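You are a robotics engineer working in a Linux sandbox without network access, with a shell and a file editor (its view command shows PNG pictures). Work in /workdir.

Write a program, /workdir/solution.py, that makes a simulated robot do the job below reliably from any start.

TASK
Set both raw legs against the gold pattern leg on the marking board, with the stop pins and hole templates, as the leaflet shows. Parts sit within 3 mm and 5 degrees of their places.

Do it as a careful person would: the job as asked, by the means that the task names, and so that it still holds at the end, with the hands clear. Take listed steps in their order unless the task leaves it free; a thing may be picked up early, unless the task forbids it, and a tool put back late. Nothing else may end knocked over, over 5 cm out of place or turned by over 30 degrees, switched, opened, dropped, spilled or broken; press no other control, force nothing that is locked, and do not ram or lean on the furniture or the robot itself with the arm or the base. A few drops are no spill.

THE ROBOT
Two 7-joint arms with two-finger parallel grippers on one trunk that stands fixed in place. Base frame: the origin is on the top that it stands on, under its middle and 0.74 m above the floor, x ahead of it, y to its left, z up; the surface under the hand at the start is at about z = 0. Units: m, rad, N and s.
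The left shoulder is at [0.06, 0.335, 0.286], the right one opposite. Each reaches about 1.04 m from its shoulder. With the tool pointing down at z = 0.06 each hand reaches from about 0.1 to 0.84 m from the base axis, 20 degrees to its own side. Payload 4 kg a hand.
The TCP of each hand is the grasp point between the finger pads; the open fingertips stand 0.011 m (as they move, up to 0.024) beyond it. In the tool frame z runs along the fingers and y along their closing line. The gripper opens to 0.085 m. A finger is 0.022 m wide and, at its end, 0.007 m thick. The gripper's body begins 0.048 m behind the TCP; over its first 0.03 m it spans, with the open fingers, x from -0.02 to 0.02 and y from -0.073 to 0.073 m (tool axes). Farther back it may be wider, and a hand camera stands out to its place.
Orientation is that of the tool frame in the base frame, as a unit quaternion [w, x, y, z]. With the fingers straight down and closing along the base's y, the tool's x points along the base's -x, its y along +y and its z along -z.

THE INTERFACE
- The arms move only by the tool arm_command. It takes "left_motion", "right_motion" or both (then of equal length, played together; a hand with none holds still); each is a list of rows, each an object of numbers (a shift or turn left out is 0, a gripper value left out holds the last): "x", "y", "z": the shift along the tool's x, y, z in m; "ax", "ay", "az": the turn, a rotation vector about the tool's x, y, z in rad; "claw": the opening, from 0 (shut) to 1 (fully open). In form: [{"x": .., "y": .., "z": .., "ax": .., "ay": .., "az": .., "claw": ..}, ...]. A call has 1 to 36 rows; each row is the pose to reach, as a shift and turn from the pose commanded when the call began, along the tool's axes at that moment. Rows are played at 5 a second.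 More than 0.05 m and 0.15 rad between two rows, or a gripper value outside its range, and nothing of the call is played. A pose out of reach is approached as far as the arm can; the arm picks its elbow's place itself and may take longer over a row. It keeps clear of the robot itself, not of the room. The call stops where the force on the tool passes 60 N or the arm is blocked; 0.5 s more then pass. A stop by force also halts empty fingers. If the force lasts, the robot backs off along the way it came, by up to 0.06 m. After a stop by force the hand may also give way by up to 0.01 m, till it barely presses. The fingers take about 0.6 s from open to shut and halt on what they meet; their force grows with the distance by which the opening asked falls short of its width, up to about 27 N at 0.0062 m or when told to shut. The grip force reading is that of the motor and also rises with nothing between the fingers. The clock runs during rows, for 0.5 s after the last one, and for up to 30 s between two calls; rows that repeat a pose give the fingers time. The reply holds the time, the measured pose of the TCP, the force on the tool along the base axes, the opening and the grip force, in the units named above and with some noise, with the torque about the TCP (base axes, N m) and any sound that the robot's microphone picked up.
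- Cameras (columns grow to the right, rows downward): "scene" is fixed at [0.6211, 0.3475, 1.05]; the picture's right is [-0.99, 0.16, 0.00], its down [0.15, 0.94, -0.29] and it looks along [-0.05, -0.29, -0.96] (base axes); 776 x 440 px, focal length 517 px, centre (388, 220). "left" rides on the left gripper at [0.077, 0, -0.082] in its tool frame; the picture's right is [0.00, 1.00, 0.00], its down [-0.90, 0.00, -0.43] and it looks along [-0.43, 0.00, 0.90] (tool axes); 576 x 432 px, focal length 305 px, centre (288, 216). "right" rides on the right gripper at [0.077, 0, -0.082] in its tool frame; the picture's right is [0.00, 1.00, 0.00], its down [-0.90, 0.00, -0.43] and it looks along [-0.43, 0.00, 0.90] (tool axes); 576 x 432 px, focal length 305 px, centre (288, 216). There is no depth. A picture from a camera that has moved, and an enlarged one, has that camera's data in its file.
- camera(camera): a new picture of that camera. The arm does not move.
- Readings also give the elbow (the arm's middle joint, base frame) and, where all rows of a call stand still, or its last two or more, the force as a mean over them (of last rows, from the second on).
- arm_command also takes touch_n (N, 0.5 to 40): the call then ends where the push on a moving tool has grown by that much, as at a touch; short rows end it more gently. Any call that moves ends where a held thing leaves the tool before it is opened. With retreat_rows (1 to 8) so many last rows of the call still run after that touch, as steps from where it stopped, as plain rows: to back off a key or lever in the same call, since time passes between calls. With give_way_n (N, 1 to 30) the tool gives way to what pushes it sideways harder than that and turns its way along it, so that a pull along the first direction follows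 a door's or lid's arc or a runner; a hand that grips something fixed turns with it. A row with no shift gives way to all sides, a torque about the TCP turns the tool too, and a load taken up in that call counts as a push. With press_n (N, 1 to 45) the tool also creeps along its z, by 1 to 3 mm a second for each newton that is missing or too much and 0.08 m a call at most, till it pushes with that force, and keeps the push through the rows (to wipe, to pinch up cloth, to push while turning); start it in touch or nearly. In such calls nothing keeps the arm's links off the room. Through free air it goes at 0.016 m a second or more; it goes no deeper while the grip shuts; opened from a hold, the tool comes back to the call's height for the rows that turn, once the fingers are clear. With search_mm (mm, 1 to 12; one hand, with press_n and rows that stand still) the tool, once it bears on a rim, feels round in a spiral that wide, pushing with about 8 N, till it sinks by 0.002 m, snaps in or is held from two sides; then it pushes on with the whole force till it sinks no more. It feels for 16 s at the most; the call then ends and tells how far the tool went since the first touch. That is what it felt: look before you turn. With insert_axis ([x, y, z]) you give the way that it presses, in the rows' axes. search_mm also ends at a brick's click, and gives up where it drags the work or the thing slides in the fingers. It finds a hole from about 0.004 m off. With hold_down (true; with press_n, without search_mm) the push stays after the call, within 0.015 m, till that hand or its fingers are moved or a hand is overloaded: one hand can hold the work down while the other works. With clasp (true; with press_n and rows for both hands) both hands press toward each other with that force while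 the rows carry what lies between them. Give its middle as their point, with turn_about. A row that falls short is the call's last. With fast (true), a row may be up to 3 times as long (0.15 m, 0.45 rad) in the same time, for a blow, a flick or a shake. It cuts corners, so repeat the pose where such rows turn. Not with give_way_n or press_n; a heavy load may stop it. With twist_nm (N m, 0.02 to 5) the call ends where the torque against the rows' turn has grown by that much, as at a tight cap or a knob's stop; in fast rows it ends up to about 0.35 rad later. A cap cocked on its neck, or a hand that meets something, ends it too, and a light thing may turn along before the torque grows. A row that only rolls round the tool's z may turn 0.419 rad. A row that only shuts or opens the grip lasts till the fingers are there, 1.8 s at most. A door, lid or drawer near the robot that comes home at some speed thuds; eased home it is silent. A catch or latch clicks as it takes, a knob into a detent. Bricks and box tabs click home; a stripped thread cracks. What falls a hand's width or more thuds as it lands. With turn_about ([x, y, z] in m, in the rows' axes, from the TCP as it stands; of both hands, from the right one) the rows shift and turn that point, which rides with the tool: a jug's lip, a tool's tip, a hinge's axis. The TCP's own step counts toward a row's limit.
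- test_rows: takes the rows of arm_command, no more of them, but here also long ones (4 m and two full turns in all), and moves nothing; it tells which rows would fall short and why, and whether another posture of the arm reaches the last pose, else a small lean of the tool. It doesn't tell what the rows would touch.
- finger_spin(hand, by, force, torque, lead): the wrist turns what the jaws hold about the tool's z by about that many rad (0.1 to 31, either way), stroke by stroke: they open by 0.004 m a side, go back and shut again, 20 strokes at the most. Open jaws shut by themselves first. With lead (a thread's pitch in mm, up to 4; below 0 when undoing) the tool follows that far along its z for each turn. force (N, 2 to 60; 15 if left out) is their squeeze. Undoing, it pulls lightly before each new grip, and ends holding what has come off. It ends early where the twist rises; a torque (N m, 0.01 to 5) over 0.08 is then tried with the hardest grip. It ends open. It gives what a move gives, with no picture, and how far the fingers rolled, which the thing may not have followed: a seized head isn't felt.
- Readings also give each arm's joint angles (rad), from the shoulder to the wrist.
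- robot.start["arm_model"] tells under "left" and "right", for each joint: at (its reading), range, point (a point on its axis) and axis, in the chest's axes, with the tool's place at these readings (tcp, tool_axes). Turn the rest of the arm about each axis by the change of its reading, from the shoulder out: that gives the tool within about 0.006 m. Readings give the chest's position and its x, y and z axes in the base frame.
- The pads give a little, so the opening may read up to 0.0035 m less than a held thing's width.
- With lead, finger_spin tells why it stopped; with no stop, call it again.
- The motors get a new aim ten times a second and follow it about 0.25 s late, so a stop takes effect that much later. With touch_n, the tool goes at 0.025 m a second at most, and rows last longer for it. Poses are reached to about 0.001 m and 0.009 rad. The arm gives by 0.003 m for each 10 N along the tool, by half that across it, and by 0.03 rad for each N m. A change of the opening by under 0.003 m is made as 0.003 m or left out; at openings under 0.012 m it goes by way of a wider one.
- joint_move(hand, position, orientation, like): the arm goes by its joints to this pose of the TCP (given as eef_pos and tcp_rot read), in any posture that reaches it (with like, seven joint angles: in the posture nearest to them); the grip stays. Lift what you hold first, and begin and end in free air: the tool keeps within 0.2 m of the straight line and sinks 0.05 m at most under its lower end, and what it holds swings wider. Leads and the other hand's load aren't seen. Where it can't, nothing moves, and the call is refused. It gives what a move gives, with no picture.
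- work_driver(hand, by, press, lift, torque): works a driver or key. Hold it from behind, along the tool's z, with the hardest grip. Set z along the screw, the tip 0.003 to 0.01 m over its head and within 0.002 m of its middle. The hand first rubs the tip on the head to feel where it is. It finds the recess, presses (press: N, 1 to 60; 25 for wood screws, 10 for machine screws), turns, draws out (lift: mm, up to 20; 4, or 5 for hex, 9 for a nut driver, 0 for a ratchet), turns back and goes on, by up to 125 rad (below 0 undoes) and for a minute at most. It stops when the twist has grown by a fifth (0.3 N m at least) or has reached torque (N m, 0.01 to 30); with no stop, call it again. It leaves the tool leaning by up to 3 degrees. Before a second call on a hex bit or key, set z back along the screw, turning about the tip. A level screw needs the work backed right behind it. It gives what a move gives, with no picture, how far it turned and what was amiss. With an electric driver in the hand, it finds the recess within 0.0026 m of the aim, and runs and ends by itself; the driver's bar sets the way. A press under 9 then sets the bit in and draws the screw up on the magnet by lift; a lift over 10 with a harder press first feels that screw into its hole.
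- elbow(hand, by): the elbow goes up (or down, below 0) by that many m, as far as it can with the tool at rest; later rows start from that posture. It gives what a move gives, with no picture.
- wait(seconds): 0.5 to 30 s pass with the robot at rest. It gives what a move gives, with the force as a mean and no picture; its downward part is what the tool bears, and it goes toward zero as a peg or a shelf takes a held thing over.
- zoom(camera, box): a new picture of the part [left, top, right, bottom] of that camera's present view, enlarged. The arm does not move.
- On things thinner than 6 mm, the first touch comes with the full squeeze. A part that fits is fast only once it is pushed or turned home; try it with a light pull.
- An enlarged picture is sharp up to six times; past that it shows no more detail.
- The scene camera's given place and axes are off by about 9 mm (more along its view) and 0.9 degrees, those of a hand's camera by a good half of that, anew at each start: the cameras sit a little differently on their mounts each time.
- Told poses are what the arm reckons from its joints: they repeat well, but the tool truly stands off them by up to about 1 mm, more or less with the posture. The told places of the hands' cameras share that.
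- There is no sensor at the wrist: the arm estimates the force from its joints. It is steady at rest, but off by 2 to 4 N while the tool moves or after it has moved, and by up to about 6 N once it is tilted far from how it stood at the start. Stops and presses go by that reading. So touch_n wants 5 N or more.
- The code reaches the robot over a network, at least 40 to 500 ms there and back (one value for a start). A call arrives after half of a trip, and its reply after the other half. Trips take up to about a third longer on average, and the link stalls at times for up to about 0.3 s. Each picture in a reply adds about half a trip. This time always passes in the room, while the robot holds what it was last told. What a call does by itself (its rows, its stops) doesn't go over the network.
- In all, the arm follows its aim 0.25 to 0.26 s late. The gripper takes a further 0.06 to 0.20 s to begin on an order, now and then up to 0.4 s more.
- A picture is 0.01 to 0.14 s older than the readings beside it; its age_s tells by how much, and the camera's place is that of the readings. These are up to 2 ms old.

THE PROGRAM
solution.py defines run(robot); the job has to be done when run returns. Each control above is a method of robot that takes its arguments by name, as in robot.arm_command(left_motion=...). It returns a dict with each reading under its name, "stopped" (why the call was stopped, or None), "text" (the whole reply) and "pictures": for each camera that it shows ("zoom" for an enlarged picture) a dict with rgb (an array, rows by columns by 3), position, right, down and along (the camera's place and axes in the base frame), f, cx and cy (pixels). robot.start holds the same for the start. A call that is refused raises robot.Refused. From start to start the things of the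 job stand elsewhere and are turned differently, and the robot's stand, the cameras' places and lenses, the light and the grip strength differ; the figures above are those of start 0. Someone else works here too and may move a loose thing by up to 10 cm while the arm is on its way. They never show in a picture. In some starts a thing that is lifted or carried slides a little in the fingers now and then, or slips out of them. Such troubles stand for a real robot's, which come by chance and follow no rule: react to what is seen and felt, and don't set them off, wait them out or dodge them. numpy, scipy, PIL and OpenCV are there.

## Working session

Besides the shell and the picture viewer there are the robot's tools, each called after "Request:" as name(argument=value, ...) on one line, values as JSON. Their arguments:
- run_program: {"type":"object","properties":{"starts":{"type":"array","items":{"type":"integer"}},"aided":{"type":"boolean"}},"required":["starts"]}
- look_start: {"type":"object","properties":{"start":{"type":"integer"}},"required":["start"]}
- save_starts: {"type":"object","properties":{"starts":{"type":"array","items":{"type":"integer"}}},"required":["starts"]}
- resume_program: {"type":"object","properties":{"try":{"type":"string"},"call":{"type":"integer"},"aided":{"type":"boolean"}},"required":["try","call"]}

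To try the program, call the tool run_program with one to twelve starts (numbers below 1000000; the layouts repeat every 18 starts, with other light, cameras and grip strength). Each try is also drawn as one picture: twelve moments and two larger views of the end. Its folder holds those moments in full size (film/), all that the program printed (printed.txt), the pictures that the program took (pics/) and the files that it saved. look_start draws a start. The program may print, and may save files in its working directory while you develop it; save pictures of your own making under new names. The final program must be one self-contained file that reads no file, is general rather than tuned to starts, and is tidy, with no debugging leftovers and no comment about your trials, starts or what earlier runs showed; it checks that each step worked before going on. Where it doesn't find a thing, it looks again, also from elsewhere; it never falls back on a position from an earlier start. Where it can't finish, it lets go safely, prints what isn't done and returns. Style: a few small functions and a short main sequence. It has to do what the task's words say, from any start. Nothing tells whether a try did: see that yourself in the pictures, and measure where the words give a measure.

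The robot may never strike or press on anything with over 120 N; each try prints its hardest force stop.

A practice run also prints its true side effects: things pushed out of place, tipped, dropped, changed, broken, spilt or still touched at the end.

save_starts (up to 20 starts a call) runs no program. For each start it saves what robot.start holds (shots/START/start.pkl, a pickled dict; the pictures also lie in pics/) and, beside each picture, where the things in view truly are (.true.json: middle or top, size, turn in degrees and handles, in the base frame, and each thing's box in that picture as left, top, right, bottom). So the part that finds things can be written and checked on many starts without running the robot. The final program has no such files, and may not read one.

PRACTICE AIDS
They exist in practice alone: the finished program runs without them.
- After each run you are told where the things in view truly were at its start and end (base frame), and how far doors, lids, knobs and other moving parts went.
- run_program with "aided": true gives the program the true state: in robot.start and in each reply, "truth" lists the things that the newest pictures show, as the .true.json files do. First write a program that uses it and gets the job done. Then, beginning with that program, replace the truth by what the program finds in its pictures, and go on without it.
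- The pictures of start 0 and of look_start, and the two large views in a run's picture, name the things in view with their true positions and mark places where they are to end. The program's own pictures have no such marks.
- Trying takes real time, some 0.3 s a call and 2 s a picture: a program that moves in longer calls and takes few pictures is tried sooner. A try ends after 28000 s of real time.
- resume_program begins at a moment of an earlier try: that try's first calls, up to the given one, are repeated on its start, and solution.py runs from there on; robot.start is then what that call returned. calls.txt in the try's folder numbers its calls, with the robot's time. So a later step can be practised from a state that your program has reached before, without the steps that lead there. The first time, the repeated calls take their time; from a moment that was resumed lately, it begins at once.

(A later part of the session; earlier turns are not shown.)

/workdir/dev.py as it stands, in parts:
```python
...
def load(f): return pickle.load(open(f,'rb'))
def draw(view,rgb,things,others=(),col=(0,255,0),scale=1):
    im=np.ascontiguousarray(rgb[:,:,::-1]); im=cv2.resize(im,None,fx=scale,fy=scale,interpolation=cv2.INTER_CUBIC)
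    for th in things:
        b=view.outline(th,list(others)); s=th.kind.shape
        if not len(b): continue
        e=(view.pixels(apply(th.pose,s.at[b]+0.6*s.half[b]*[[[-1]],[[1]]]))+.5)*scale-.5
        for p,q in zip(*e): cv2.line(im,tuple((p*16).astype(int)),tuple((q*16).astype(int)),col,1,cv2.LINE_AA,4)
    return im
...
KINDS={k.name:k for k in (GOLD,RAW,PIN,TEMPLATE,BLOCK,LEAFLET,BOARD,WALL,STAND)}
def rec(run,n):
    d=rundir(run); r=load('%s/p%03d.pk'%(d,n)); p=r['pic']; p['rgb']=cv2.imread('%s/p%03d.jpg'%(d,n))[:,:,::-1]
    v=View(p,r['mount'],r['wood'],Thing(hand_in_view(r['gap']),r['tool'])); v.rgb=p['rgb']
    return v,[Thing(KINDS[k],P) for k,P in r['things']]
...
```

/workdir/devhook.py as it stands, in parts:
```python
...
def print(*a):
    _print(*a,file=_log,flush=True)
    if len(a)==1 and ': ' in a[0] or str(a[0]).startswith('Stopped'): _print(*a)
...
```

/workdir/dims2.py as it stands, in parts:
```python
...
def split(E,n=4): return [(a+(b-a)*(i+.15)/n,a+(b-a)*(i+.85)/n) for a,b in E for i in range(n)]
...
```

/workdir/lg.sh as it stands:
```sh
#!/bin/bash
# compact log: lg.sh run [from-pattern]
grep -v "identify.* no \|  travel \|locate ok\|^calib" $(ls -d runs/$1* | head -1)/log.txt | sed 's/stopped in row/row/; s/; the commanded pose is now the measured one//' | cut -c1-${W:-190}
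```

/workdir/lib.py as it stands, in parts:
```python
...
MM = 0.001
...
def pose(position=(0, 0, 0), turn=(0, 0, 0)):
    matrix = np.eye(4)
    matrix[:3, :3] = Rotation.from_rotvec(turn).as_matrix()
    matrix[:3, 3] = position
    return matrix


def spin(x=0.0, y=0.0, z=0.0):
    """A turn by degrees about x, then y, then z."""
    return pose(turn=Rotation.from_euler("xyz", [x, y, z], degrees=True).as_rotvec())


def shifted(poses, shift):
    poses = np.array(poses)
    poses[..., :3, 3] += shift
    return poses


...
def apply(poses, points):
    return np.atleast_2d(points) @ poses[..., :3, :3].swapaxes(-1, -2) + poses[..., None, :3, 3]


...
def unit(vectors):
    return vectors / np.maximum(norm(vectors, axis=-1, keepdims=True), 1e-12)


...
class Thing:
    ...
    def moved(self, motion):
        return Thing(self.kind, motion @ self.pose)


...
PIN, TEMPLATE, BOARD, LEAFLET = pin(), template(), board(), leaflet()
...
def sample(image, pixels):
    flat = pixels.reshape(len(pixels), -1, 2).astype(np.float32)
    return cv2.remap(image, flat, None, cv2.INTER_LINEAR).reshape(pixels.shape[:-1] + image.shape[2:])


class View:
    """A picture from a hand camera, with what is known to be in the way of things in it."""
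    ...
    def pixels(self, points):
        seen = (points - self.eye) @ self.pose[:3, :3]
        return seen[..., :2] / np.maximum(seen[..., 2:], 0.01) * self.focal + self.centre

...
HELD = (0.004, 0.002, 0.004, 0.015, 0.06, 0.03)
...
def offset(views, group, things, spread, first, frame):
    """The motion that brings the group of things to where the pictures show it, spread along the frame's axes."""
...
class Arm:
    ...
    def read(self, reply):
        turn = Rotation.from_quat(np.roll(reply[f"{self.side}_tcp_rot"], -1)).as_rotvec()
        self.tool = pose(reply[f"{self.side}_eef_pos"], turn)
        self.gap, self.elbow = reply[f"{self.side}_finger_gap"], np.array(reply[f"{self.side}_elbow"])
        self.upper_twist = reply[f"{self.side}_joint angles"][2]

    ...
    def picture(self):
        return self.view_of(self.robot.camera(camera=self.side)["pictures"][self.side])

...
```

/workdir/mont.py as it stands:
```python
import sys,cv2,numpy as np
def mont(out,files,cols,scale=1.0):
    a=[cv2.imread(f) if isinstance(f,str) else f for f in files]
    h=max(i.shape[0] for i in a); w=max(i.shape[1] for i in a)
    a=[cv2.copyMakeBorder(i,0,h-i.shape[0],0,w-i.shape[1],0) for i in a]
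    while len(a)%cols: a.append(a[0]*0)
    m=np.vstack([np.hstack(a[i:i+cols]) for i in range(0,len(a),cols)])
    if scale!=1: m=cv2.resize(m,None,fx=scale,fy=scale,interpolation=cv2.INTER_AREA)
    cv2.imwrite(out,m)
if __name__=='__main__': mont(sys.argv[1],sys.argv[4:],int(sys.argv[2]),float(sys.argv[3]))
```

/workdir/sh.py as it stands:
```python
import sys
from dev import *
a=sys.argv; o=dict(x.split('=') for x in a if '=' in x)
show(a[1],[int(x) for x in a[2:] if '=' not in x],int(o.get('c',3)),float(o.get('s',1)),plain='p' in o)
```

```bash
cd /workdir && python3 sh.py 019_start6 147 148 149 155 165 170 c=3 s=0.8; grep -n "p16[3-8]" runs/019_start6/log.txt | cut -c1-200; W=200 ./lg.sh 019_start9 | grep -v "^SEAT.*YES\|gap 2[56]\.[0-9] $" | sed -n '/CHOOSE left stop/,$p' | head -120
```

```text
295:    locate ok pin block [ 329.8 -415.    11. ] yaw 83.1 tilt 0.0 [ 2.7  0.6 -0. ] mm [-0.  -0.  -0.3] deg p164:0.88 [TRUE err [ 2.  1. -0.] y-97 t0]
296:    locate ok hole template [ 193.1 -446.2   11. ] yaw -10.8 tilt 0.0 [ 1.9 -1.3 -0. ] mm [-0.  -0.  -0.7] deg p164:0.69 [TRUE err [ 2. -1.  0.] y170 t0]
301:    locate ok hole template [ 190.7 -445.5   11. ] yaw -10.1 tilt 0.0 [-2.4  0.7  0. ] mm [ 0.  -0.   0.7] deg p165:0.71 p166:0.69 [TRUE err [-0. -1.  0.] y170 t0]
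303:    locate ok hole template [ 190.9 -445.7   11. ] yaw -10.0 tilt 0.0 [ 0.2 -0.2 -0. ] mm [ 0. -0.  0.] deg p167:0.73 p168:0.70 [TRUE err [-0. -1. -0.] y170 t0]
CHOOSE left stop pin direct left stop pin [ 166.8 -184.5   28. ] yaw 16.6 tilt 0.0 cost 3.9 tilt 15/15 w16 cpu 0.5
      #244 [ 170.  -186.7   61.1] F [0.0, -0.7, -0.9] gap 15.6 
    sight load [-0.6 -1.1  0.2] mm [-0.7  1.6  0.1] deg board [-0.1 -2.  -0.6] mm [0.1 0.1 0.2] deg to go [ -5.7  -0.9 -35.5] mm [ 0.9 -1.3 -0.2] deg p95:0.73 [TRUE err [ 0. -0. -0.] y-49 t0]
      #250 [362.5  85.8  84.8] F [-0.8, -0.2, -0.1] gap 15.6 
    sight load [ 0.1  0.3 -0.3] mm [0.3 0.1 0.2] deg board [ 0.1 -2.  -0.6] mm [0.1 0.1 0.1] deg to go [ -3.6   0.1 -22.1] mm [ 0.  -0.2 -0.5] deg p97:0.73 [TRUE err [ 1. -1.  1.] y-49 t2]
      #253 [362.2  86.1  80.5] F [-1.0, -0.3, -0.8] gap 15.6 
      #254 [359.   85.3  80.2] F [0.0, -1.0, -1.7] gap 15.6 
      #255 [359.3  86.3  63.3] F [-2.5, 1.3, 11.9] gap 15.6 
CHOOSE far stop pin detour to stop pin [464.4 249.2   8. ] yaw -90.7 tilt 90.0 left stop pin [ 279. -314.    8.] yaw -86.4 tilt 90.0 cost 31.8 tilt 0/0 w16 cpu 3.1
      #273 [ 278.9 -317.2   26. ] F [0.6, -0.6, 1.0] gap 15.6 
    sight load [ 0.4  1.7 -2.1] mm [-1.6 -0.   0.3] deg board [0. 0. 0.] mm [ 0. -0. -0.] deg to go [ -0.   -0.7 -20.1] mm [ 1.5 -0.2 -0.4] deg p106:0.71 [TRUE err [-0. -0. -0.] y0 t90]
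      #280 [464.8 245.3  35.3] F [-0.7, -0.9, -0.7] gap 15.6 
    sight load [0.3 0.6 0.3] mm [ 0.4 -0.   0.2] deg board [0. 0. 0.] mm [ 0. -0. -0.] deg to go [-0.9 -0.9 -8.5] mm [-0.5  0.3 -0.1] deg p108:0.71 [TRUE err [ 0.  0. -1.] y8 t92]
      #283 [464.1 244.6  30. ] F [0.3, -0.3, -0.4] gap 15.6 
      #284 [464.3 244.8  31.4] F [-0.4, -1.1, -0.9] gap 15.6 
      #285 [463.4 244.8  26.7] F [-1.2, 1.8, 9.4] gap 15.6 
CHOOSE far stop pin direct left stop pin [464.4 249.2   8. ] yaw -90.7 tilt 90.0 cost 8.2 tilt 30/60 w16 cpu 0.3
      #301 [462.7 220.8  28.6] F [-0.4, -2.4, 1.4] gap 15.6 
    sight load [-0.8 -3.  -2.3] mm [-1.   0.6  0.2] deg board [1.1 0.9 0.3] mm [0.1 0.  0. ] deg to go [  2.5  -2.9 -33.8] mm [ 1.3 -0.8 -0.4] deg p115:0.80 [TRUE err [-0. -3. -1.] y-94 t0]
      #309 [431.   45.2  82.8] F [0.3, 0.4, -2.2] gap 15.6 
    sight load [-0.5  0.5  0.4] mm [0.5 0.5 0.3] deg board [0.9 1.3 0.5] mm [0.1 0.1 0. ] deg to go [  0.6  -4.4 -22.7] mm [-0.6 -0.5 -0.3] deg p117:0.82 [TRUE err [-0. -3. -1.] y-94 t1]
      #312 [431.8  44.9  76.8] F [-0.6, -1.1, -2.2] gap 15.6 
      #313 [431.7  42.   77.6] F [0.7, 0.0, -2.5] gap 15.6 
      #314 [431.   41.5  73.1] F [-0.8, -1.0, -0.9] gap 15.6 STOP row 8 (left hand): the force on the tool changed by as much as was asked; the commanded pose now lies on the row's line, as far along 
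      #315 [431.   42.7  85.4] F [-1.0, 0.3, -2.0] gap 15.6 
    sight load [-0.1  0.2 -0.3] mm [0.6 0.1 0.1] deg board [1.2 1.  0.3] mm [0.1 0.1 0. ] deg to go [  0.2  -2.2 -25.2] mm [-1.   0.2 -0.3] deg p119:0.82 [TRUE err [-0. -3. -1.] y-94 t3]
      #318 [431.8  44.3  81.9] F [-0.2, 0.1, -1.9] gap 15.6 
    sight load [0.  1.4 0.3] mm [ 0.9 -0.3 -0. ] deg board [1.  1.4 0.6] mm [0.3 0.1 0.1] deg to go [ -0.3  -3.8 -22.2] mm [-0.7  0.1 -0.2] deg p121:0.80 [TRUE err [ 0. -2. -0.] y-94 t2]
      #321 [431.6  44.7  76.5] F [0.6, -0.8, -2.7] gap 15.6 
      #322 [431.5  42.4  77.6] F [-0.2, 0.0, -2.0] gap 15.6 
      #323 [431.2  41.3  72.1] F [0.1, -0.5, -1.3] gap 15.6 STOP row 9 (left hand): the force on the tool changed by as much as was asked; the commanded pose now lies on the row's line, as far along a
      #324 [431.8  41.5  85.4] F [0.1, -0.6, -3.3] gap 15.6 
    sight load [-0.2  0.5  0. ] mm [ 0.4 -0.1 -0. ] deg board [1.  1.  0.4] mm [0.1 0.1 0.1] deg to go [ -0.1  -1.7 -26. ] mm [-1.2  0.1 -0.3] deg p123:0.82 [TRUE err [ 0. -3. -1.] y-94 t4]
      #327 [432.1  45.4  80.6] F [0.1, -0.1, -1.8] gap 15.6 
    sight load [0.1 0.3 0.3] mm [ 0.8 -0.4 -0. ] deg board [0.6 0.8 0.3] mm [0.1 0.  0. ] deg to go [ -1.1  -4.8 -22. ] mm [-0.7  0.6 -0.3] deg p125:0.81 [TRUE err [-1. -3. -1.] y-94 t3]
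      #330 [431.2  44.8  76.4] F [0.3, 0.1, -2.6] gap 15.6 
      #331 [432.2  41.8  75.3] F [0.0, -0.6, -2.5] gap 15.6 
      #332 [432.5  41.9  71.4] F [-0.6, 0.6, -0.7] gap 15.6 STOP row 7 (left hand): the force on the tool changed by as much as was asked; the commanded pose now lies on the row's line, as far along a
      #333 [431.4  41.7  84.4] F [-0.6, -0.8, -2.6] gap 15.6 
    sight load [ 0.9  0.9 -0.1] mm [ 0.7 -0.4 -0. ] deg board [1.2 1.  0.2] mm [0.1 0.1 0. ] deg to go [ -0.3  -1.2 -26. ] mm [-0.7  0.9  0.1] deg p127:0.81 [TRUE err [ 0. -3. -1.] y-94 t4]
      #336 [432.2  44.4  80. ] F [-0.2, -0.1, -2.8] gap 15.6 
    sight load [0.1 1.1 0.3] mm [ 0.8 -0.3 -0. ] deg board [0.9 1.3 0.3] mm [ 0.1  0.1 -0. ] deg to go [ -0.4  -4.2 -22.2] mm [-1.  -0.1  0. ] deg p129:0.80 [TRUE err [-1. -3. -1.] y-94 t3]
      #339 [431.   44.9  74.9] F [-0.1, -0.9, -3.0] gap 15.6 
      #340 [432.   41.2  74.4] F [-0.1, -0.5, -2.3] gap 15.6 
      #341 [432.2  41.7  70.7] F [-0.6, 1.0, -1.8] gap 15.6 STOP row 8 (left hand): the force on the tool changed by as much as was asked; the commanded pose now lies on the row's line, as far along a
      #342 [431.7  41.8  83.6] F [-0.1, -0.2, -2.1] gap 15.6 
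  !! put the stop pin does not go down p129:0.80
Trying again: the stop pin does not go down
      #346 [463.5 221.4  29.6] F [0.3, -0.8, 0.3] gap 15.6 
      #347 [464.1 220.6  29. ] F [-1.0, -0.5, 2.1] gap 15.6 STOP row 3 (left hand): the force on the tool changed by as much as was asked; the commanded pose now lies on the row's line, as far along a
    identify stop pin [463. 248.  15.] p135/136 OK stop pin [464.7 246.4   8. ] yaw 148.9 tilt 90.0[TRUE err [-0. -1. -0.] y-2 t90] [0.7  0.7  0.7  0.69]
CHOOSE far stop pin direct left stop pin [464.8 246.5   8. ] yaw 140.4 tilt 90.0 cost 8.2 tilt 30/60 w16 cpu 0.2
      #371 [464.9 219.2  27.8] F [-1.6, -2.0, 0.6] gap 15.6 
    sight load [-0.9 -4.8 -1.7] mm [-2.4  0.9  0.2] deg board [1.  0.9 0.4] mm [0. 0. 0.] deg to go [  2.6  -1.4 -34.1] mm [ 2.6 -0.9 -0.2] deg p143:0.80 [TRUE err [-0. -2. -1.] y-94 t2]
      #379 [432.1  43.6  82.4] F [-0.5, -0.3, -1.4] gap 15.6 
    sight load [-0.   0.3  0.3] mm [0.3 0.  0. ] deg board [0.9 1.1 0.3] mm [0. 0. 0.] deg to go [ -0.9  -3.6 -22.1] mm [-0.6  0.2 -0.3] deg p145:0.76 [TRUE err [-0. -3. -1.] y-94 t1]
      #382 [431.3  44.5  77.3] F [0.9, -0.6, -2.8] gap 15.6 
      #383 [431.5  41.7  77.4] F [0.2, -0.2, -1.7] gap 15.6 
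      #384 [431.8  40.9  73. ] F [-0.7, -0.3, -0.8] gap 15.6 STOP row 8 (left hand): the force on the tool changed by as much as was asked; the commanded pose now lies on the row's line, as far along 
      #385 [431.3  41.4  86.1] F [-0.5, 0.6, -1.2] gap 15.6 
    sight load [0.6 0.9 0. ] mm [ 0.7 -0.3 -0. ] deg board [1.  0.9 0.5] mm [0.1 0.1 0. ] deg to go [  0.1  -2.2 -25.7] mm [-0.9  0.   0.1] deg p147:0.81 [TRUE err [-0. -2. -1.] y-94 t2]
      #388 [431.5  43.7  81.6] F [0.1, -0.4, -2.1] gap 15.6 
    sight load [-0.1 -0.1  0. ] mm [0.4 0.1 0.1] deg board [0.9 1.1 0.5] mm [0.1 0.1 0.1] deg to go [ -0.2  -3.3 -21.7] mm [-0.3 -0.1  0. ] deg p149:0.81 [TRUE err [ 0. -3. -1.] y-94 t1]
      #391 [431.   44.5  77.8] F [0.8, 1.4, -2.7] gap 15.6 
      #392 [431.4  41.3  77.4] F [-0.9, -0.5, -2.5] gap 15.6 
      #393 [431.8  41.2  72.8] F [-1.2, -0.4, -0.8] gap 15.6 STOP row 8 (left hand): the force on the tool changed by as much as was asked; the commanded pose now lies on the row's line, as far along 
      #394 [430.1  41.3  85.7] F [-0.4, 0.5, -2.0] gap 15.6 
    sight load [-0.   0.6  0.1] mm [ 0.1 -0.   0. ] deg board [1.  1.2 0.5] mm [0.1 0.  0. ] deg to go [  1.1  -1.5 -25.8] mm [-0.6  0.2  0.2] deg p151:0.81 [TRUE err [-0. -3. -1.] y-94 t2]
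      #397 [431.6  43.8  81.5] F [-0.6, -1.2, -2.3] gap 15.6 
    sight load [ 0.3  0.2 -0.2] mm [ 0.7 -0.3 -0. ] deg board [0.8 1.3 0.5] mm [0.2 0.1 0. ] deg to go [ -0.6  -3.4 -21.7] mm [-0.5  0.2 -0.2] deg p153:0.79 [TRUE err [-1. -3. -1.] y-94 t1]
      #400 [431.2  44.8  77. ] F [-0.5, 0.0, -2.4] gap 15.6 
      #401 [431.4  41.4  76.7] F [0.3, -0.9, -2.5] gap 15.6 
      #402 [431.   41.2  72.3] F [0.2, -0.4, -1.1] gap 15.6 STOP row 8 (left hand): the force on the tool changed by as much as was asked; the commanded pose now lies on the row's line, as far along a
      #403 [431.6  41.1  85.8] F [-0.4, 0.3, -2.0] gap 15.6 
    sight load [-0.1  0.4 -0.2] mm [0.4 0.1 0.1] deg board [1.  0.9 0.1] mm [0.  0.1 0. ] deg to go [  0.2  -1.1 -26.3] mm [-0.7 -0.3  0.1] deg p155:0.82 [TRUE err [-0. -3. -1.] y-94 t2]
      #406 [431.   44.2  81.1] F [-0.5, -0.4, -2.4] gap 15.6 
    sight load [0.4 0.6 0.6] mm [ 0.7 -0.2  0. ] deg board [0.9 1.1 0.6] mm [0.2 0.1 0.1] deg to go [ -0.   -4.3 -21.8] mm [-0.8  0.2 -0.3] deg p157:0.79 [TRUE err [-0. -3. -1.] y-94 t2]
      #409 [431.7  44.8  76.4] F [0.1, -0.9, -2.4] gap 15.6 
      #410 [431.3  41.4  76.3] F [-0.2, -1.1, -1.7] gap 15.6 
      #411 [431.   41.3  71.8] F [0.5, -0.3, -1.0] gap 15.6 STOP row 8 (left hand): the force on the tool changed by as much as was asked; the commanded pose now lies on the row's line, as far along a
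      #412 [431.2  41.2  84.6] F [0.2, -0.8, -2.6] gap 15.6 
  !! put the stop pin does not go down p157:0.79
Trying again: the stop pin does not go down
      #414 [464.7 218.5  63.1] F [-1.2, -0.9, 0.7] gap 0.0 STOP row 9 (left hand): the held thing left the tool
  !! travel the stop pin slipped out of the fingers 
    identify stop pin [473. 231.  15.] p163/164 OK stop pin [473.8 229.    8. ] yaw 43.3 tilt 90.0[TRUE err [ 1. -1. -0.] y-3 t90] [0.74 0.74 0.72 0.72]
CHOOSE far stop pin direct left stop pin [473.6 228.9   8. ] yaw 42.3 tilt 90.0 cost 8.1 tilt 30/60 w16 cpu 0.2
      #440 [472.5 201.3  27.9] F [0.4, -0.6, 2.6] gap 15.6 
      #443 [429.3  44.8  93.5] F [-0.5, -1.0, -1.3] gap 0.0 STOP row 9 (left hand): the held thing left the tool
  !! travel the stop pin slipped out of the fingers 
  !! put the stop pin slipped out of the fingers 
Trying again: the stop pin slipped out of the fingers
    identify stop pin [355. 357.  15.] p175/176 OK stop pin [369.6 363.7   8. ] yaw 4.8 tilt 90.0[TRUE err [-0. -1. -0.] y96 t90] [0.73 0.73 0.73 0.72]
CHOOSE far stop pin detour to stop pin [442.9 211.1  28. ] yaw 105.5 tilt 0.0 right stop pin [369.7 364.    8. ] yaw 4.1 tilt 90.0 cost 23.8 tilt 15/75 w16 cpu 2.9
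      #482 [348.  364.7  28. ] F [-0.8, 0.1, 1.3] gap 15.6 
      #486 [449.7 193.8  74.8] F [1.7, 0.5, 2.3] gap 0.0 STOP row 9 (right hand): the held thing left the tool
  !! travel the stop pin slipped out of the fingers 
  !! put the stop pin slipped out of the fingers 
Trying again: the stop pin slipped out of the fingers
    identify stop pin [436. 264.  15.] p187/188 OK stop pin [442.1 255.2   8. ] yaw -57.8 tilt 90.0[TRUE err [ 0.  1. -0.] y31 t90] [0.72 0.72 0.71 0.71]
CHOOSE far stop pin direct left stop pin [441.8 254.6   8. ] yaw -55.3 tilt 90.0 cost 11.7 tilt 45/45 w16 cpu 4.5
      #520 [423.8 284.2  26. ] F [0.6, 0.8, 0.4] gap 16.0 
    sight load [ 0.5 -0.2 -1.2] mm [ 0.4 -0.  -0. ] deg board [ 0.2 -2.1  0.6] mm [ 0.1 -0.1  0. ] deg to go [ -0.1 -10.2 -35.1] mm [-0.6 -0.1  0.1] deg p195:0.83 [TRUE err [ 0. -0. -0.] y45 t0]
      #529 [424.6   1.6  88.3] F [-0.3, -0.9, 0.4] gap 16.0 
    sight load [ 0.   0.2 -0.1] mm [-0.4  0.   0. ] deg board [ 0.8 -2.4  1.3] mm [ 0.  -0.   0.1] deg to go [  0.6  -3.8 -20.3] mm [0.1 0.2 0.1] deg p197:0.80 [TRUE err [ 0. -0. -1.] y45 t0]
      #532 [425.2   1.4  85.5] F [-0.6, -1.7, 1.5] gap 16.0 
      #533 [425.5  -1.6  85.8] F [-1.5, -1.3, 0.4] gap 16.0 
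      #534 [425.7  -1.5  65.3] F [-0.9, -0.4, 5.6] gap 16.0 
CHOOSE near hole template direct right hole template [ 486.3 -361.6   11. ] yaw 28.3 tilt 0.0 cost 5.4 tilt 0/0 w41 cpu 1.3
      #551 [ 275.5 -185.   320.1] F [-1.7, 0.0, -0.3] gap 52.0 
      #556 [ 486.7 -361.5   66. ] F [-1.0, 1.4, 1.1] gap 52.0 
      #559 [ 486.2 -361.3   31.1] F [-0.2, 0.8, 1.1] gap 52.0 
      #560 [ 486.2 -361.4   31.3] F [-0.3, 0.2, 1.1] gap 41.7 
    sight load [ 2.   0.8 -1.7] mm [ 0.2 -0.1  0.2] deg board [-0.2  0.   0. ] mm [ 0.1 -0.1  0.1] deg to go [ -1.7  -0.7 -30.4] mm [-0.3 -0.  -0.1] deg p206:0.80 [TRUE err [-0.  1.  0.] y180 t0]
      #570 [263.2   8.7  72.8] F [-0.8, 0.2, -0.4] gap 41.7 
    sight load [ 1.   0.2 -2.6] mm [-0.1  1.5 -0.2] deg board [-0.4 -0.3 -0.1] mm [ 0.2 -0.1  0.1] deg to go [ -2.2  -0.5 -15.3] mm [-0.2 -1.5  0. ] deg p208:0.83 [TRUE err [ 1.  1. -3.] y180 t0]
      #573 [260.1   8.8  71. ] F [-0.1, 1.2, -0.1] gap 41.7 
      #574 [260.    8.7  70.7] F [0.0, 1.3, -0.1] gap 41.7 
      #575 [260.4   8.1  55.7] F [2.0, 0.6, 5.7] gap 41.7 
      #576 [260.5   8.1  55.7] F [0.3, 0.4, 1.0] gap 52.0 
```

View /workdir/v/a.png

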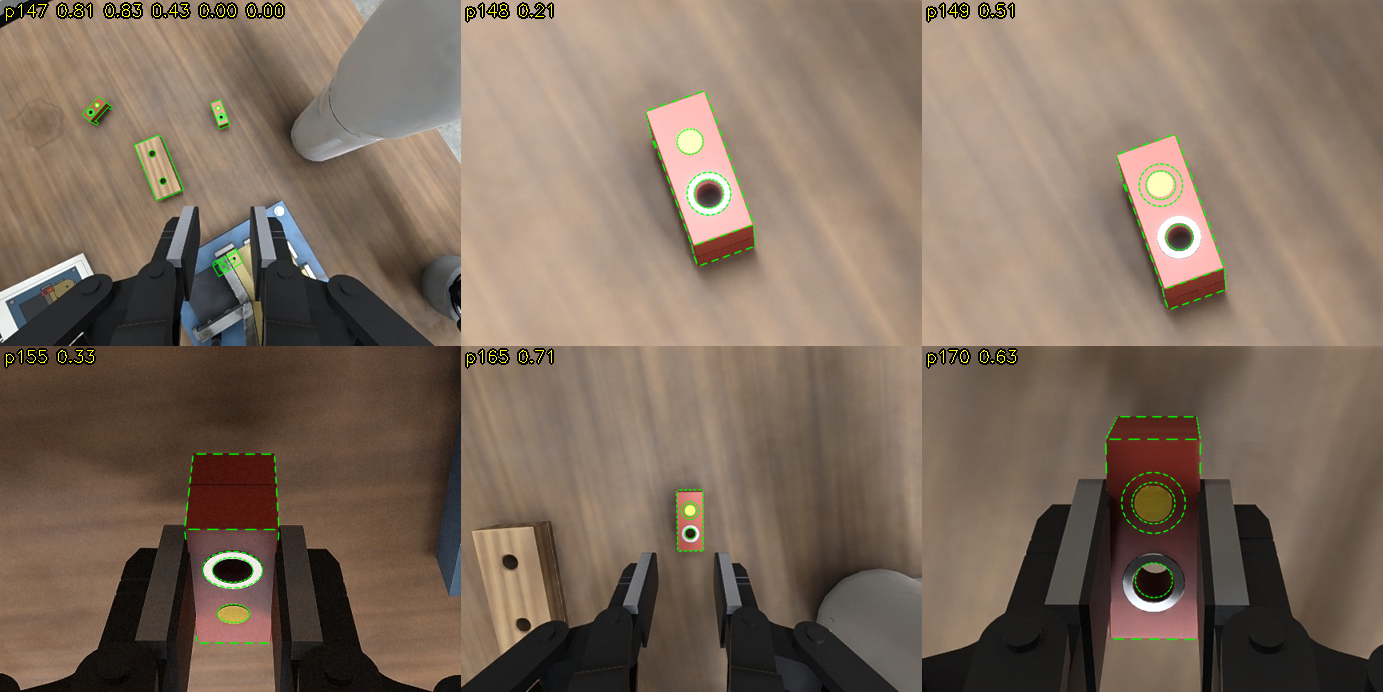

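```bash
cd /workdir && python3 sh.py 019_start9 114 115 116 117 194 195 c=2 s=1; grep "^calib" runs/019_start9/log.txt; python3 - <<'E'
import pickle
r=pickle.load(open('/workdir/runs/019_start9/p115.pk','rb'))
print(r['truth']); print(r['pic'])
E
```

```text
calib left [-0.4  4.7 -3.9] [-0.7 -3.6 -1.2] marking board [345.4   4.2  13. ] yaw -0.2 tilt 0.0 wood [4.33 0.23 0.25]
calib right [0.2 2.3 0.1] [-4.8 -2.  -0.2] marking board [344.7   6.7  13. ] yaw -0.0 tilt 0.0 wood [4.57 0.12 0.21]
calib left [-0.7  5.  -5. ] [-0.  -2.8 -6.9] marking board [345.2   4.1  13. ] yaw 0.1 tilt 0.0 wood [4.33 0.23 0.25]
calib right [ 0.2  2.4 -2.5] [-3.9 -2.4 -0.3] marking board [344.7   6.1  13. ] yaw -0.0 tilt 0.0 wood [4.57 0.12 0.21]
[{'name': 'gold pattern leg', 'centre': [0.3, -0.04, 0.105], 'size': [0.096, 0.096, 0.178], 'yaw': -180.0, 'tilt': 0, 'foot_top_z': [0.016, 0.194]}, {'name': 'raw leg', 'centre': [0.299, 0.057, 0.105], 'size': [0.096, 0.096, 0.178], 'yaw': 90.0, 'tilt': 0, 'foot_top_z': [0.016, 0.194]}, {'name': 'stop pin', 'centre': [0.357, 0.085, 0.03], 'size': [0.016, 0.016, 0.056], 'yaw': -50.0, 'tilt': 0, 'foot_top_z': [0.002, 0.058]}, {'name': 'hole template', 'centre': [0.286, -0.358, 0.011], 'size': [0.018, 0.042, 0.022], 'yaw': -62.0, 'tilt': 0, 'foot_top_z': [0.0, 0.022]}, {'name': 'raw leg', 'centre': [0.396, -0.04, 0.105], 'size': [0.096, 0.096, 0.178], 'yaw': -89.0, 'tilt': 0, 'foot_top_z': [0.016, 0.194]}, {'name': 'stop pin', 'centre': [0.424, 0.025, 0.065], 'size': [0.016, 0.016, 0.056], 'yaw': -94.0, 'tilt': 0, 'foot_top_z': [0.037, 0.093]}, {'name': 'hole template', 'centre': [0.486, -0.363, 0.011], 'size': [0.018, 0.042, 0.022], 'yaw': 28.0, 'tilt': 0, 'foot_top_z': [0.0, 0.022]}, {'name': 'leaflet', 'centre': [0.652, 0.006, 0.133], 'size': [0.42,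 0.193, 0.265], 'yaw': -86.0, 'tilt': 0, 'foot_top_z': [0.0, 0.265]}, {'name': 'pin block', 'centre': [0.308, -0.227, 0.011], 'size': [0.1, 0.044, 0.022], 'yaw': -98.0, 'tilt': 0, 'foot_top_z': [0.0, 0.022]}]
{'position': array([0.4585, 0.1496, 0.0663]), 'right': array([ 0.9651, -0.262 , -0.0039]), 'down': array([-0.0155, -0.0721,  0.9973]), 'along': array([-0.2615, -0.9624, -0.0736]), 'f': 545.1, 'cx': 282.6, 'cy': 277.7, 'age_s': 0.037}
```

View /workdir/v/a.png

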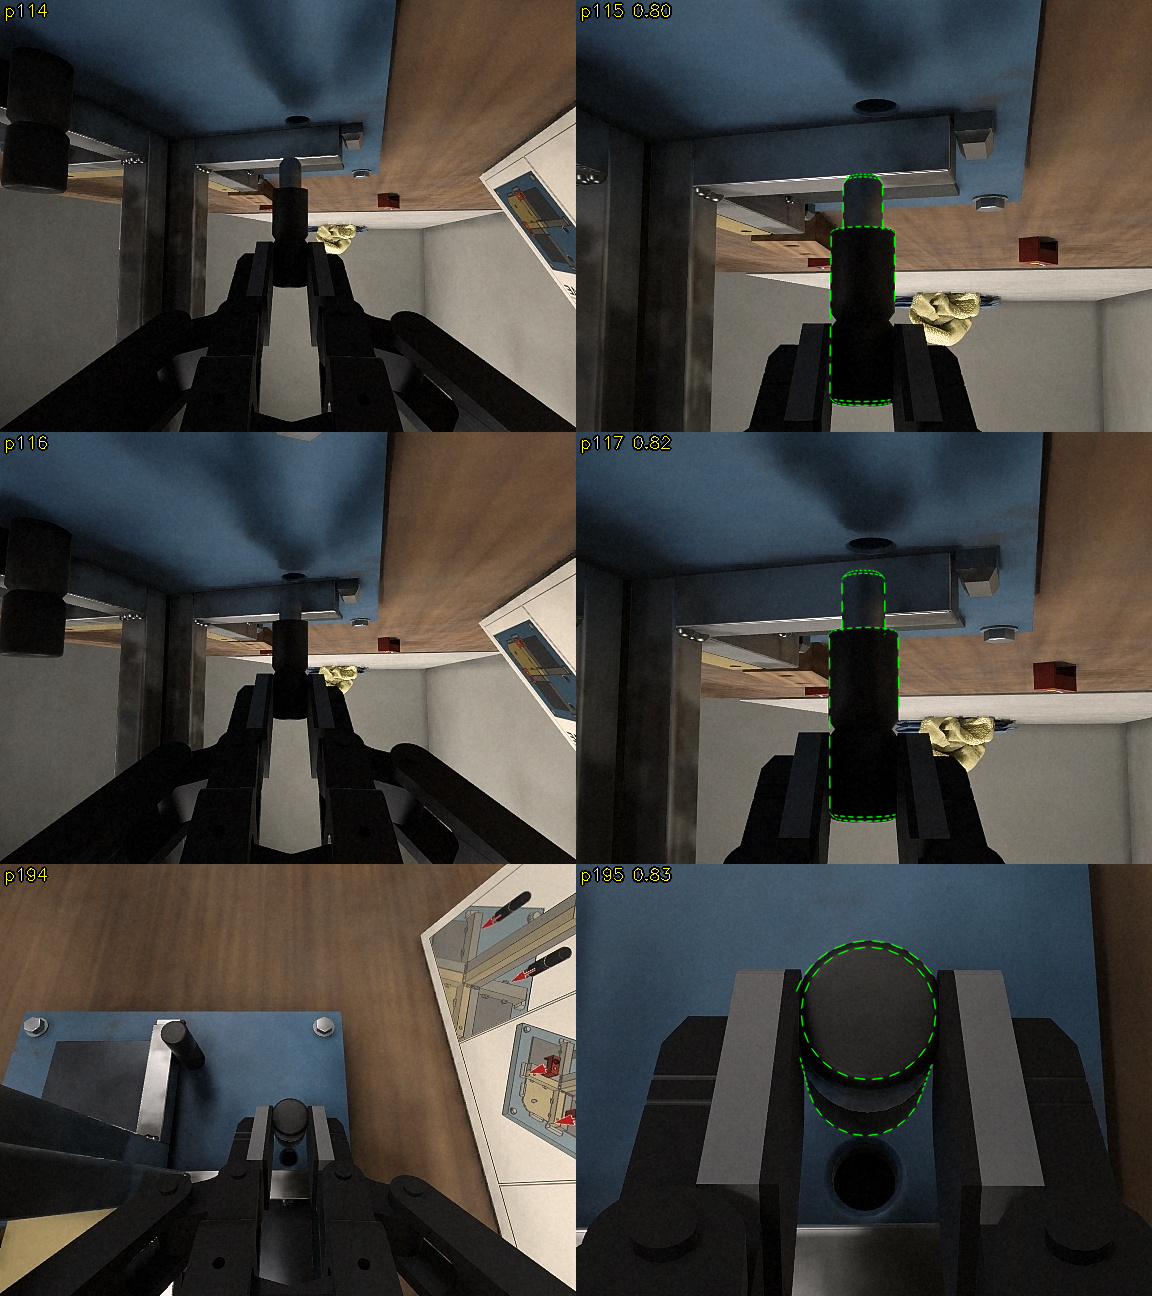

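```bash
cd /workdir && cat > ev.py <<'E'
# labelled fits from aided runs
from dev import *
def truth_pose(t,kind):
    if t['tilt']>0.5: return None
    off={'leaflet':90}.get(kind.name,0)
    P=spin(z=t['yaw']+off); return shifted(P,np.array(t['centre'])-apply(P,kind.shape.middle)[0])
def label(th,T):
    c=[t for t in T or [] if t['name']==th.kind.name and 'centre' in t]
    if not c: return 'F',None
    t=min(c,key=lambda t:norm(t['centre']-th.middle)); e=norm(th.middle-t['centre'])
    tilt=np.degrees(np.arccos(min(1,th.pose[2,2]))); dt=abs(tilt-t['tilt'])
    yaw=np.degrees(np.arctan2(th.pose[1,0],th.pose[0,0])); per=360/th.kind.turns; dy=abs((yaw-t['yaw']+per/2)%per-per/2)
    if th.kind in (PIN,LEAFLET) or t['tilt']>30: dy=0
    if e<0.0055 and dt<6 and dy<5: return 'T',t
    if e>0.012 or dt>25 or dy>25: return ('X' if th.kind is TEMPLATE and e<0.006 and dy>170 else 'F'),t
    return '?',t
def fits(runs,minq=0.0):
    for d in runs:
        d=d.split('/')[-1]; F=load('runs/%s/fits.pk'%d); last=None
        seen=set()
        for n,k,P,q in F:
            if q<=minq or k in('marking board','leaflet'): continue
            th=Thing(KINDS[k],P); key=(n,k,tuple((th.middle/0.003).round()),tuple((P[:3,2]*5).round()),0 if k=='stop pin' else tuple((P[:3,0]*5).round()))
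            if key in seen: continue
            seen.add(key)
            if last!=n: v,things=rec(d,n); R=load('runs/%s/p%03d.pk'%(d,n)); last=n
            oth=[t for t in things if t.kind is not th.kind or norm(t.middle-th.middle)>0.012]
            lab,t=label(th,R['truth'])
            yield dict(run=d,n=n,view=v,th=th,oth=oth,lab=lab,t=t,q=q,R=R)
E
cat > ev1.py <<'E'
from ev import *
import sys
E={}
for f in fits(sorted(glob.glob('runs/%s*'%sys.argv[1])),0.3):
    if not f['R']['load'] or f['lab']!='T': continue
    if f['R']['load'][0][0]!=f['th'].kind.name or norm(f['R']['load'][0][1][:3,3]-f['th'].pose[:3,3])>0.015: continue
    v=f['view']; held=Thing(f['th'].kind,f['R']['load'][0][1]); w,_=rec(f['run'],f['n']-1)
    h=held.moved(offset([w,v],[held],f['oth'],HELD,4*MM,f['R']['tool']))
    e=(h.middle-f['t']['centre'])*1000; los=unit(h.middle-v.eye)
    E.setdefault((f['run'],h.kind.name,'L' if abs(v.told[0,0])<9 and 0 else str(f['R']['mount'][2,3].round(4))),[]).append((e@los,norm(e[:2])))
for k,e in E.items(): print(k,len(e),np.mean(e,0).round(1))
E
OMP_NUM_THREADS=1 python3 ev1.py 019
```

```text
('019_start12', 'gold pattern leg', '0.0063') 2 [-0.3  1.2]
('019_start6', 'gold pattern leg', '0.0053') 4 [1.1 2.2]
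('019_start6', 'raw leg', '0.0041') 2 [0.4 1. ]
('019_start6', 'raw leg', '0.0053') 2 [0.9 0.3]
('019_start6', 'stop pin', '0.0041') 6 [1.5 1.4]
('019_start6', 'hole template', '0.0053') 3 [0.3 1.1]
('019_start6', 'hole template', '0.0041') 2 [2.6 1.7]
('019_start9', 'gold pattern leg', '-0.0025') 2 [-0.2  0.9]
('019_start9', 'raw leg', '-0.0025') 2 [0.6 1.6]
('019_start9', 'raw leg', '-0.005') 2 [1.5 0.6]
('019_start9', 'stop pin', '-0.005') 22 [2.1 2.2]
('019_start9', 'hole template', '-0.0025') 2 [2.6 1.7]
('019_start9', 'hole template', '-0.005') 2 [1.6 1.6]/workdir/ev.py:11: RuntimeWarning: invalid value encountered in arccos
  tilt=np.degrees(np.arccos(min(1,th.pose[2,2]))); dt=abs(tilt-t['tilt'])
```

```bash
cd /workdir && cat > ev2.py <<'E'
import lib,numpy as np,cv2
from lib import *
_vi=View.__init__
def vi(self,picture,*a):
    _vi(self,picture,*a); self.lin=cv2.GaussianBlur(picture['rgb'].astype(np.float32),(0,0),0.8)+10
View.__init__=vi
MIX=np.float32([[1/3,1/3,1/3],[2,-2,0],[0,2,-2]]).T
def edge_profiles(view, ends, reach):
    middle, along = ends.mean(0), ends[1] - ends[0]
    normal = unit(along[:, ::-1] * (-1, 1))
    offsets = np.arange(-reach - 1, reach + 2)
    line = middle[:, None] + np.linspace(-0.45, 0.45, 5)[:, None] * along[:, None]
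    values = sample(view.lin, line[:, :, None] + offsets[:, None] * normal[:, None, None]).mean(1)
    values = values/(values.mean(1,keepdims=True)+1e-3)
    return middle, normal, norm((values[:, 2:] - values[:, :-2]) @ MIX, axis=2)
lib.edge_profiles=edge_profiles
exec(open('ev1.py').read())
E
OMP_NUM_THREADS=1 python3 ev2.py 019 2>/dev/null
```

```text
('019_start12', 'gold pattern leg', '0.0063') 2 [0.5 0.9]
('019_start6', 'gold pattern leg', '0.0053') 4 [1.3 2. ]
('019_start6', 'raw leg', '0.0041') 2 [0.1 1.5]
('019_start6', 'raw leg', '0.0053') 2 [1.3 0.7]
('019_start6', 'stop pin', '0.0041') 6 [1.5 1.3]
('019_start6', 'hole template', '0.0053') 3 [-0.2  1.1]
('019_start6', 'hole template', '0.0041') 2 [1.9 1.3]
('019_start9', 'gold pattern leg', '-0.0025') 2 [0.3 1. ]
('019_start9', 'raw leg', '-0.0025') 2 [0.8 1.3]
('019_start9', 'raw leg', '-0.005') 2 [2.2 1. ]
('019_start9', 'stop pin', '-0.005') 22 [1.4 1.5]
('019_start9', 'hole template', '-0.0025') 2 [1.9 1.5]
('019_start9', 'hole template', '-0.005') 2 [1.2 1.4]
```

```bash
cd /workdir && python3 - <<'E'
from dev import *
v,th=rec('019_start9',117); F=[f for f in load('runs/019_start9/fits.pk') if f[0]==117]
P=F[0][2]; ax=P[:3,2]; side=unit(np.cross(ax,v.eye-P[:3,3]))
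Z,X=np.mgrid[60:-4:-0.08,-14:14:0.08]
pts=P[:3,3]+Z[...,None]*ax*MM+X[...,None]*side*MM
im=sample(np.ascontiguousarray(v.rgb[:,:,::-1]),v.pixels(pts)); im=(255*(im/255.)**0.5).astype(np.uint8)
for z in range(0,60,2): 
    y=int((60-z)/0.08); cv2.line(im,(0,y),(25 if z%10 else 45,y),(0,255,255),1)
for x in (-8,-5,5,8):
    u=int((x+14)/0.08)
    for y in range(0,800,16): cv2.line(im,(u,y),(u,y+3),(0,255,0),1)
out=[im]
for run,n in [('019_start6',179),('019_start6',170)]:
    v,th=rec(run,n); F=[f for f in load('runs/%s/fits.pk'%run) if f[0]==n]
    i=draw(v,v.rgb,[Thing(TEMPLATE,F[0][2])],scale=1.85)[:,230:830]; out.append(cv2.resize(i,(600,800)))
cv2.imwrite('v/a.png',np.hstack(out))
E
```

```text
(no output)
```

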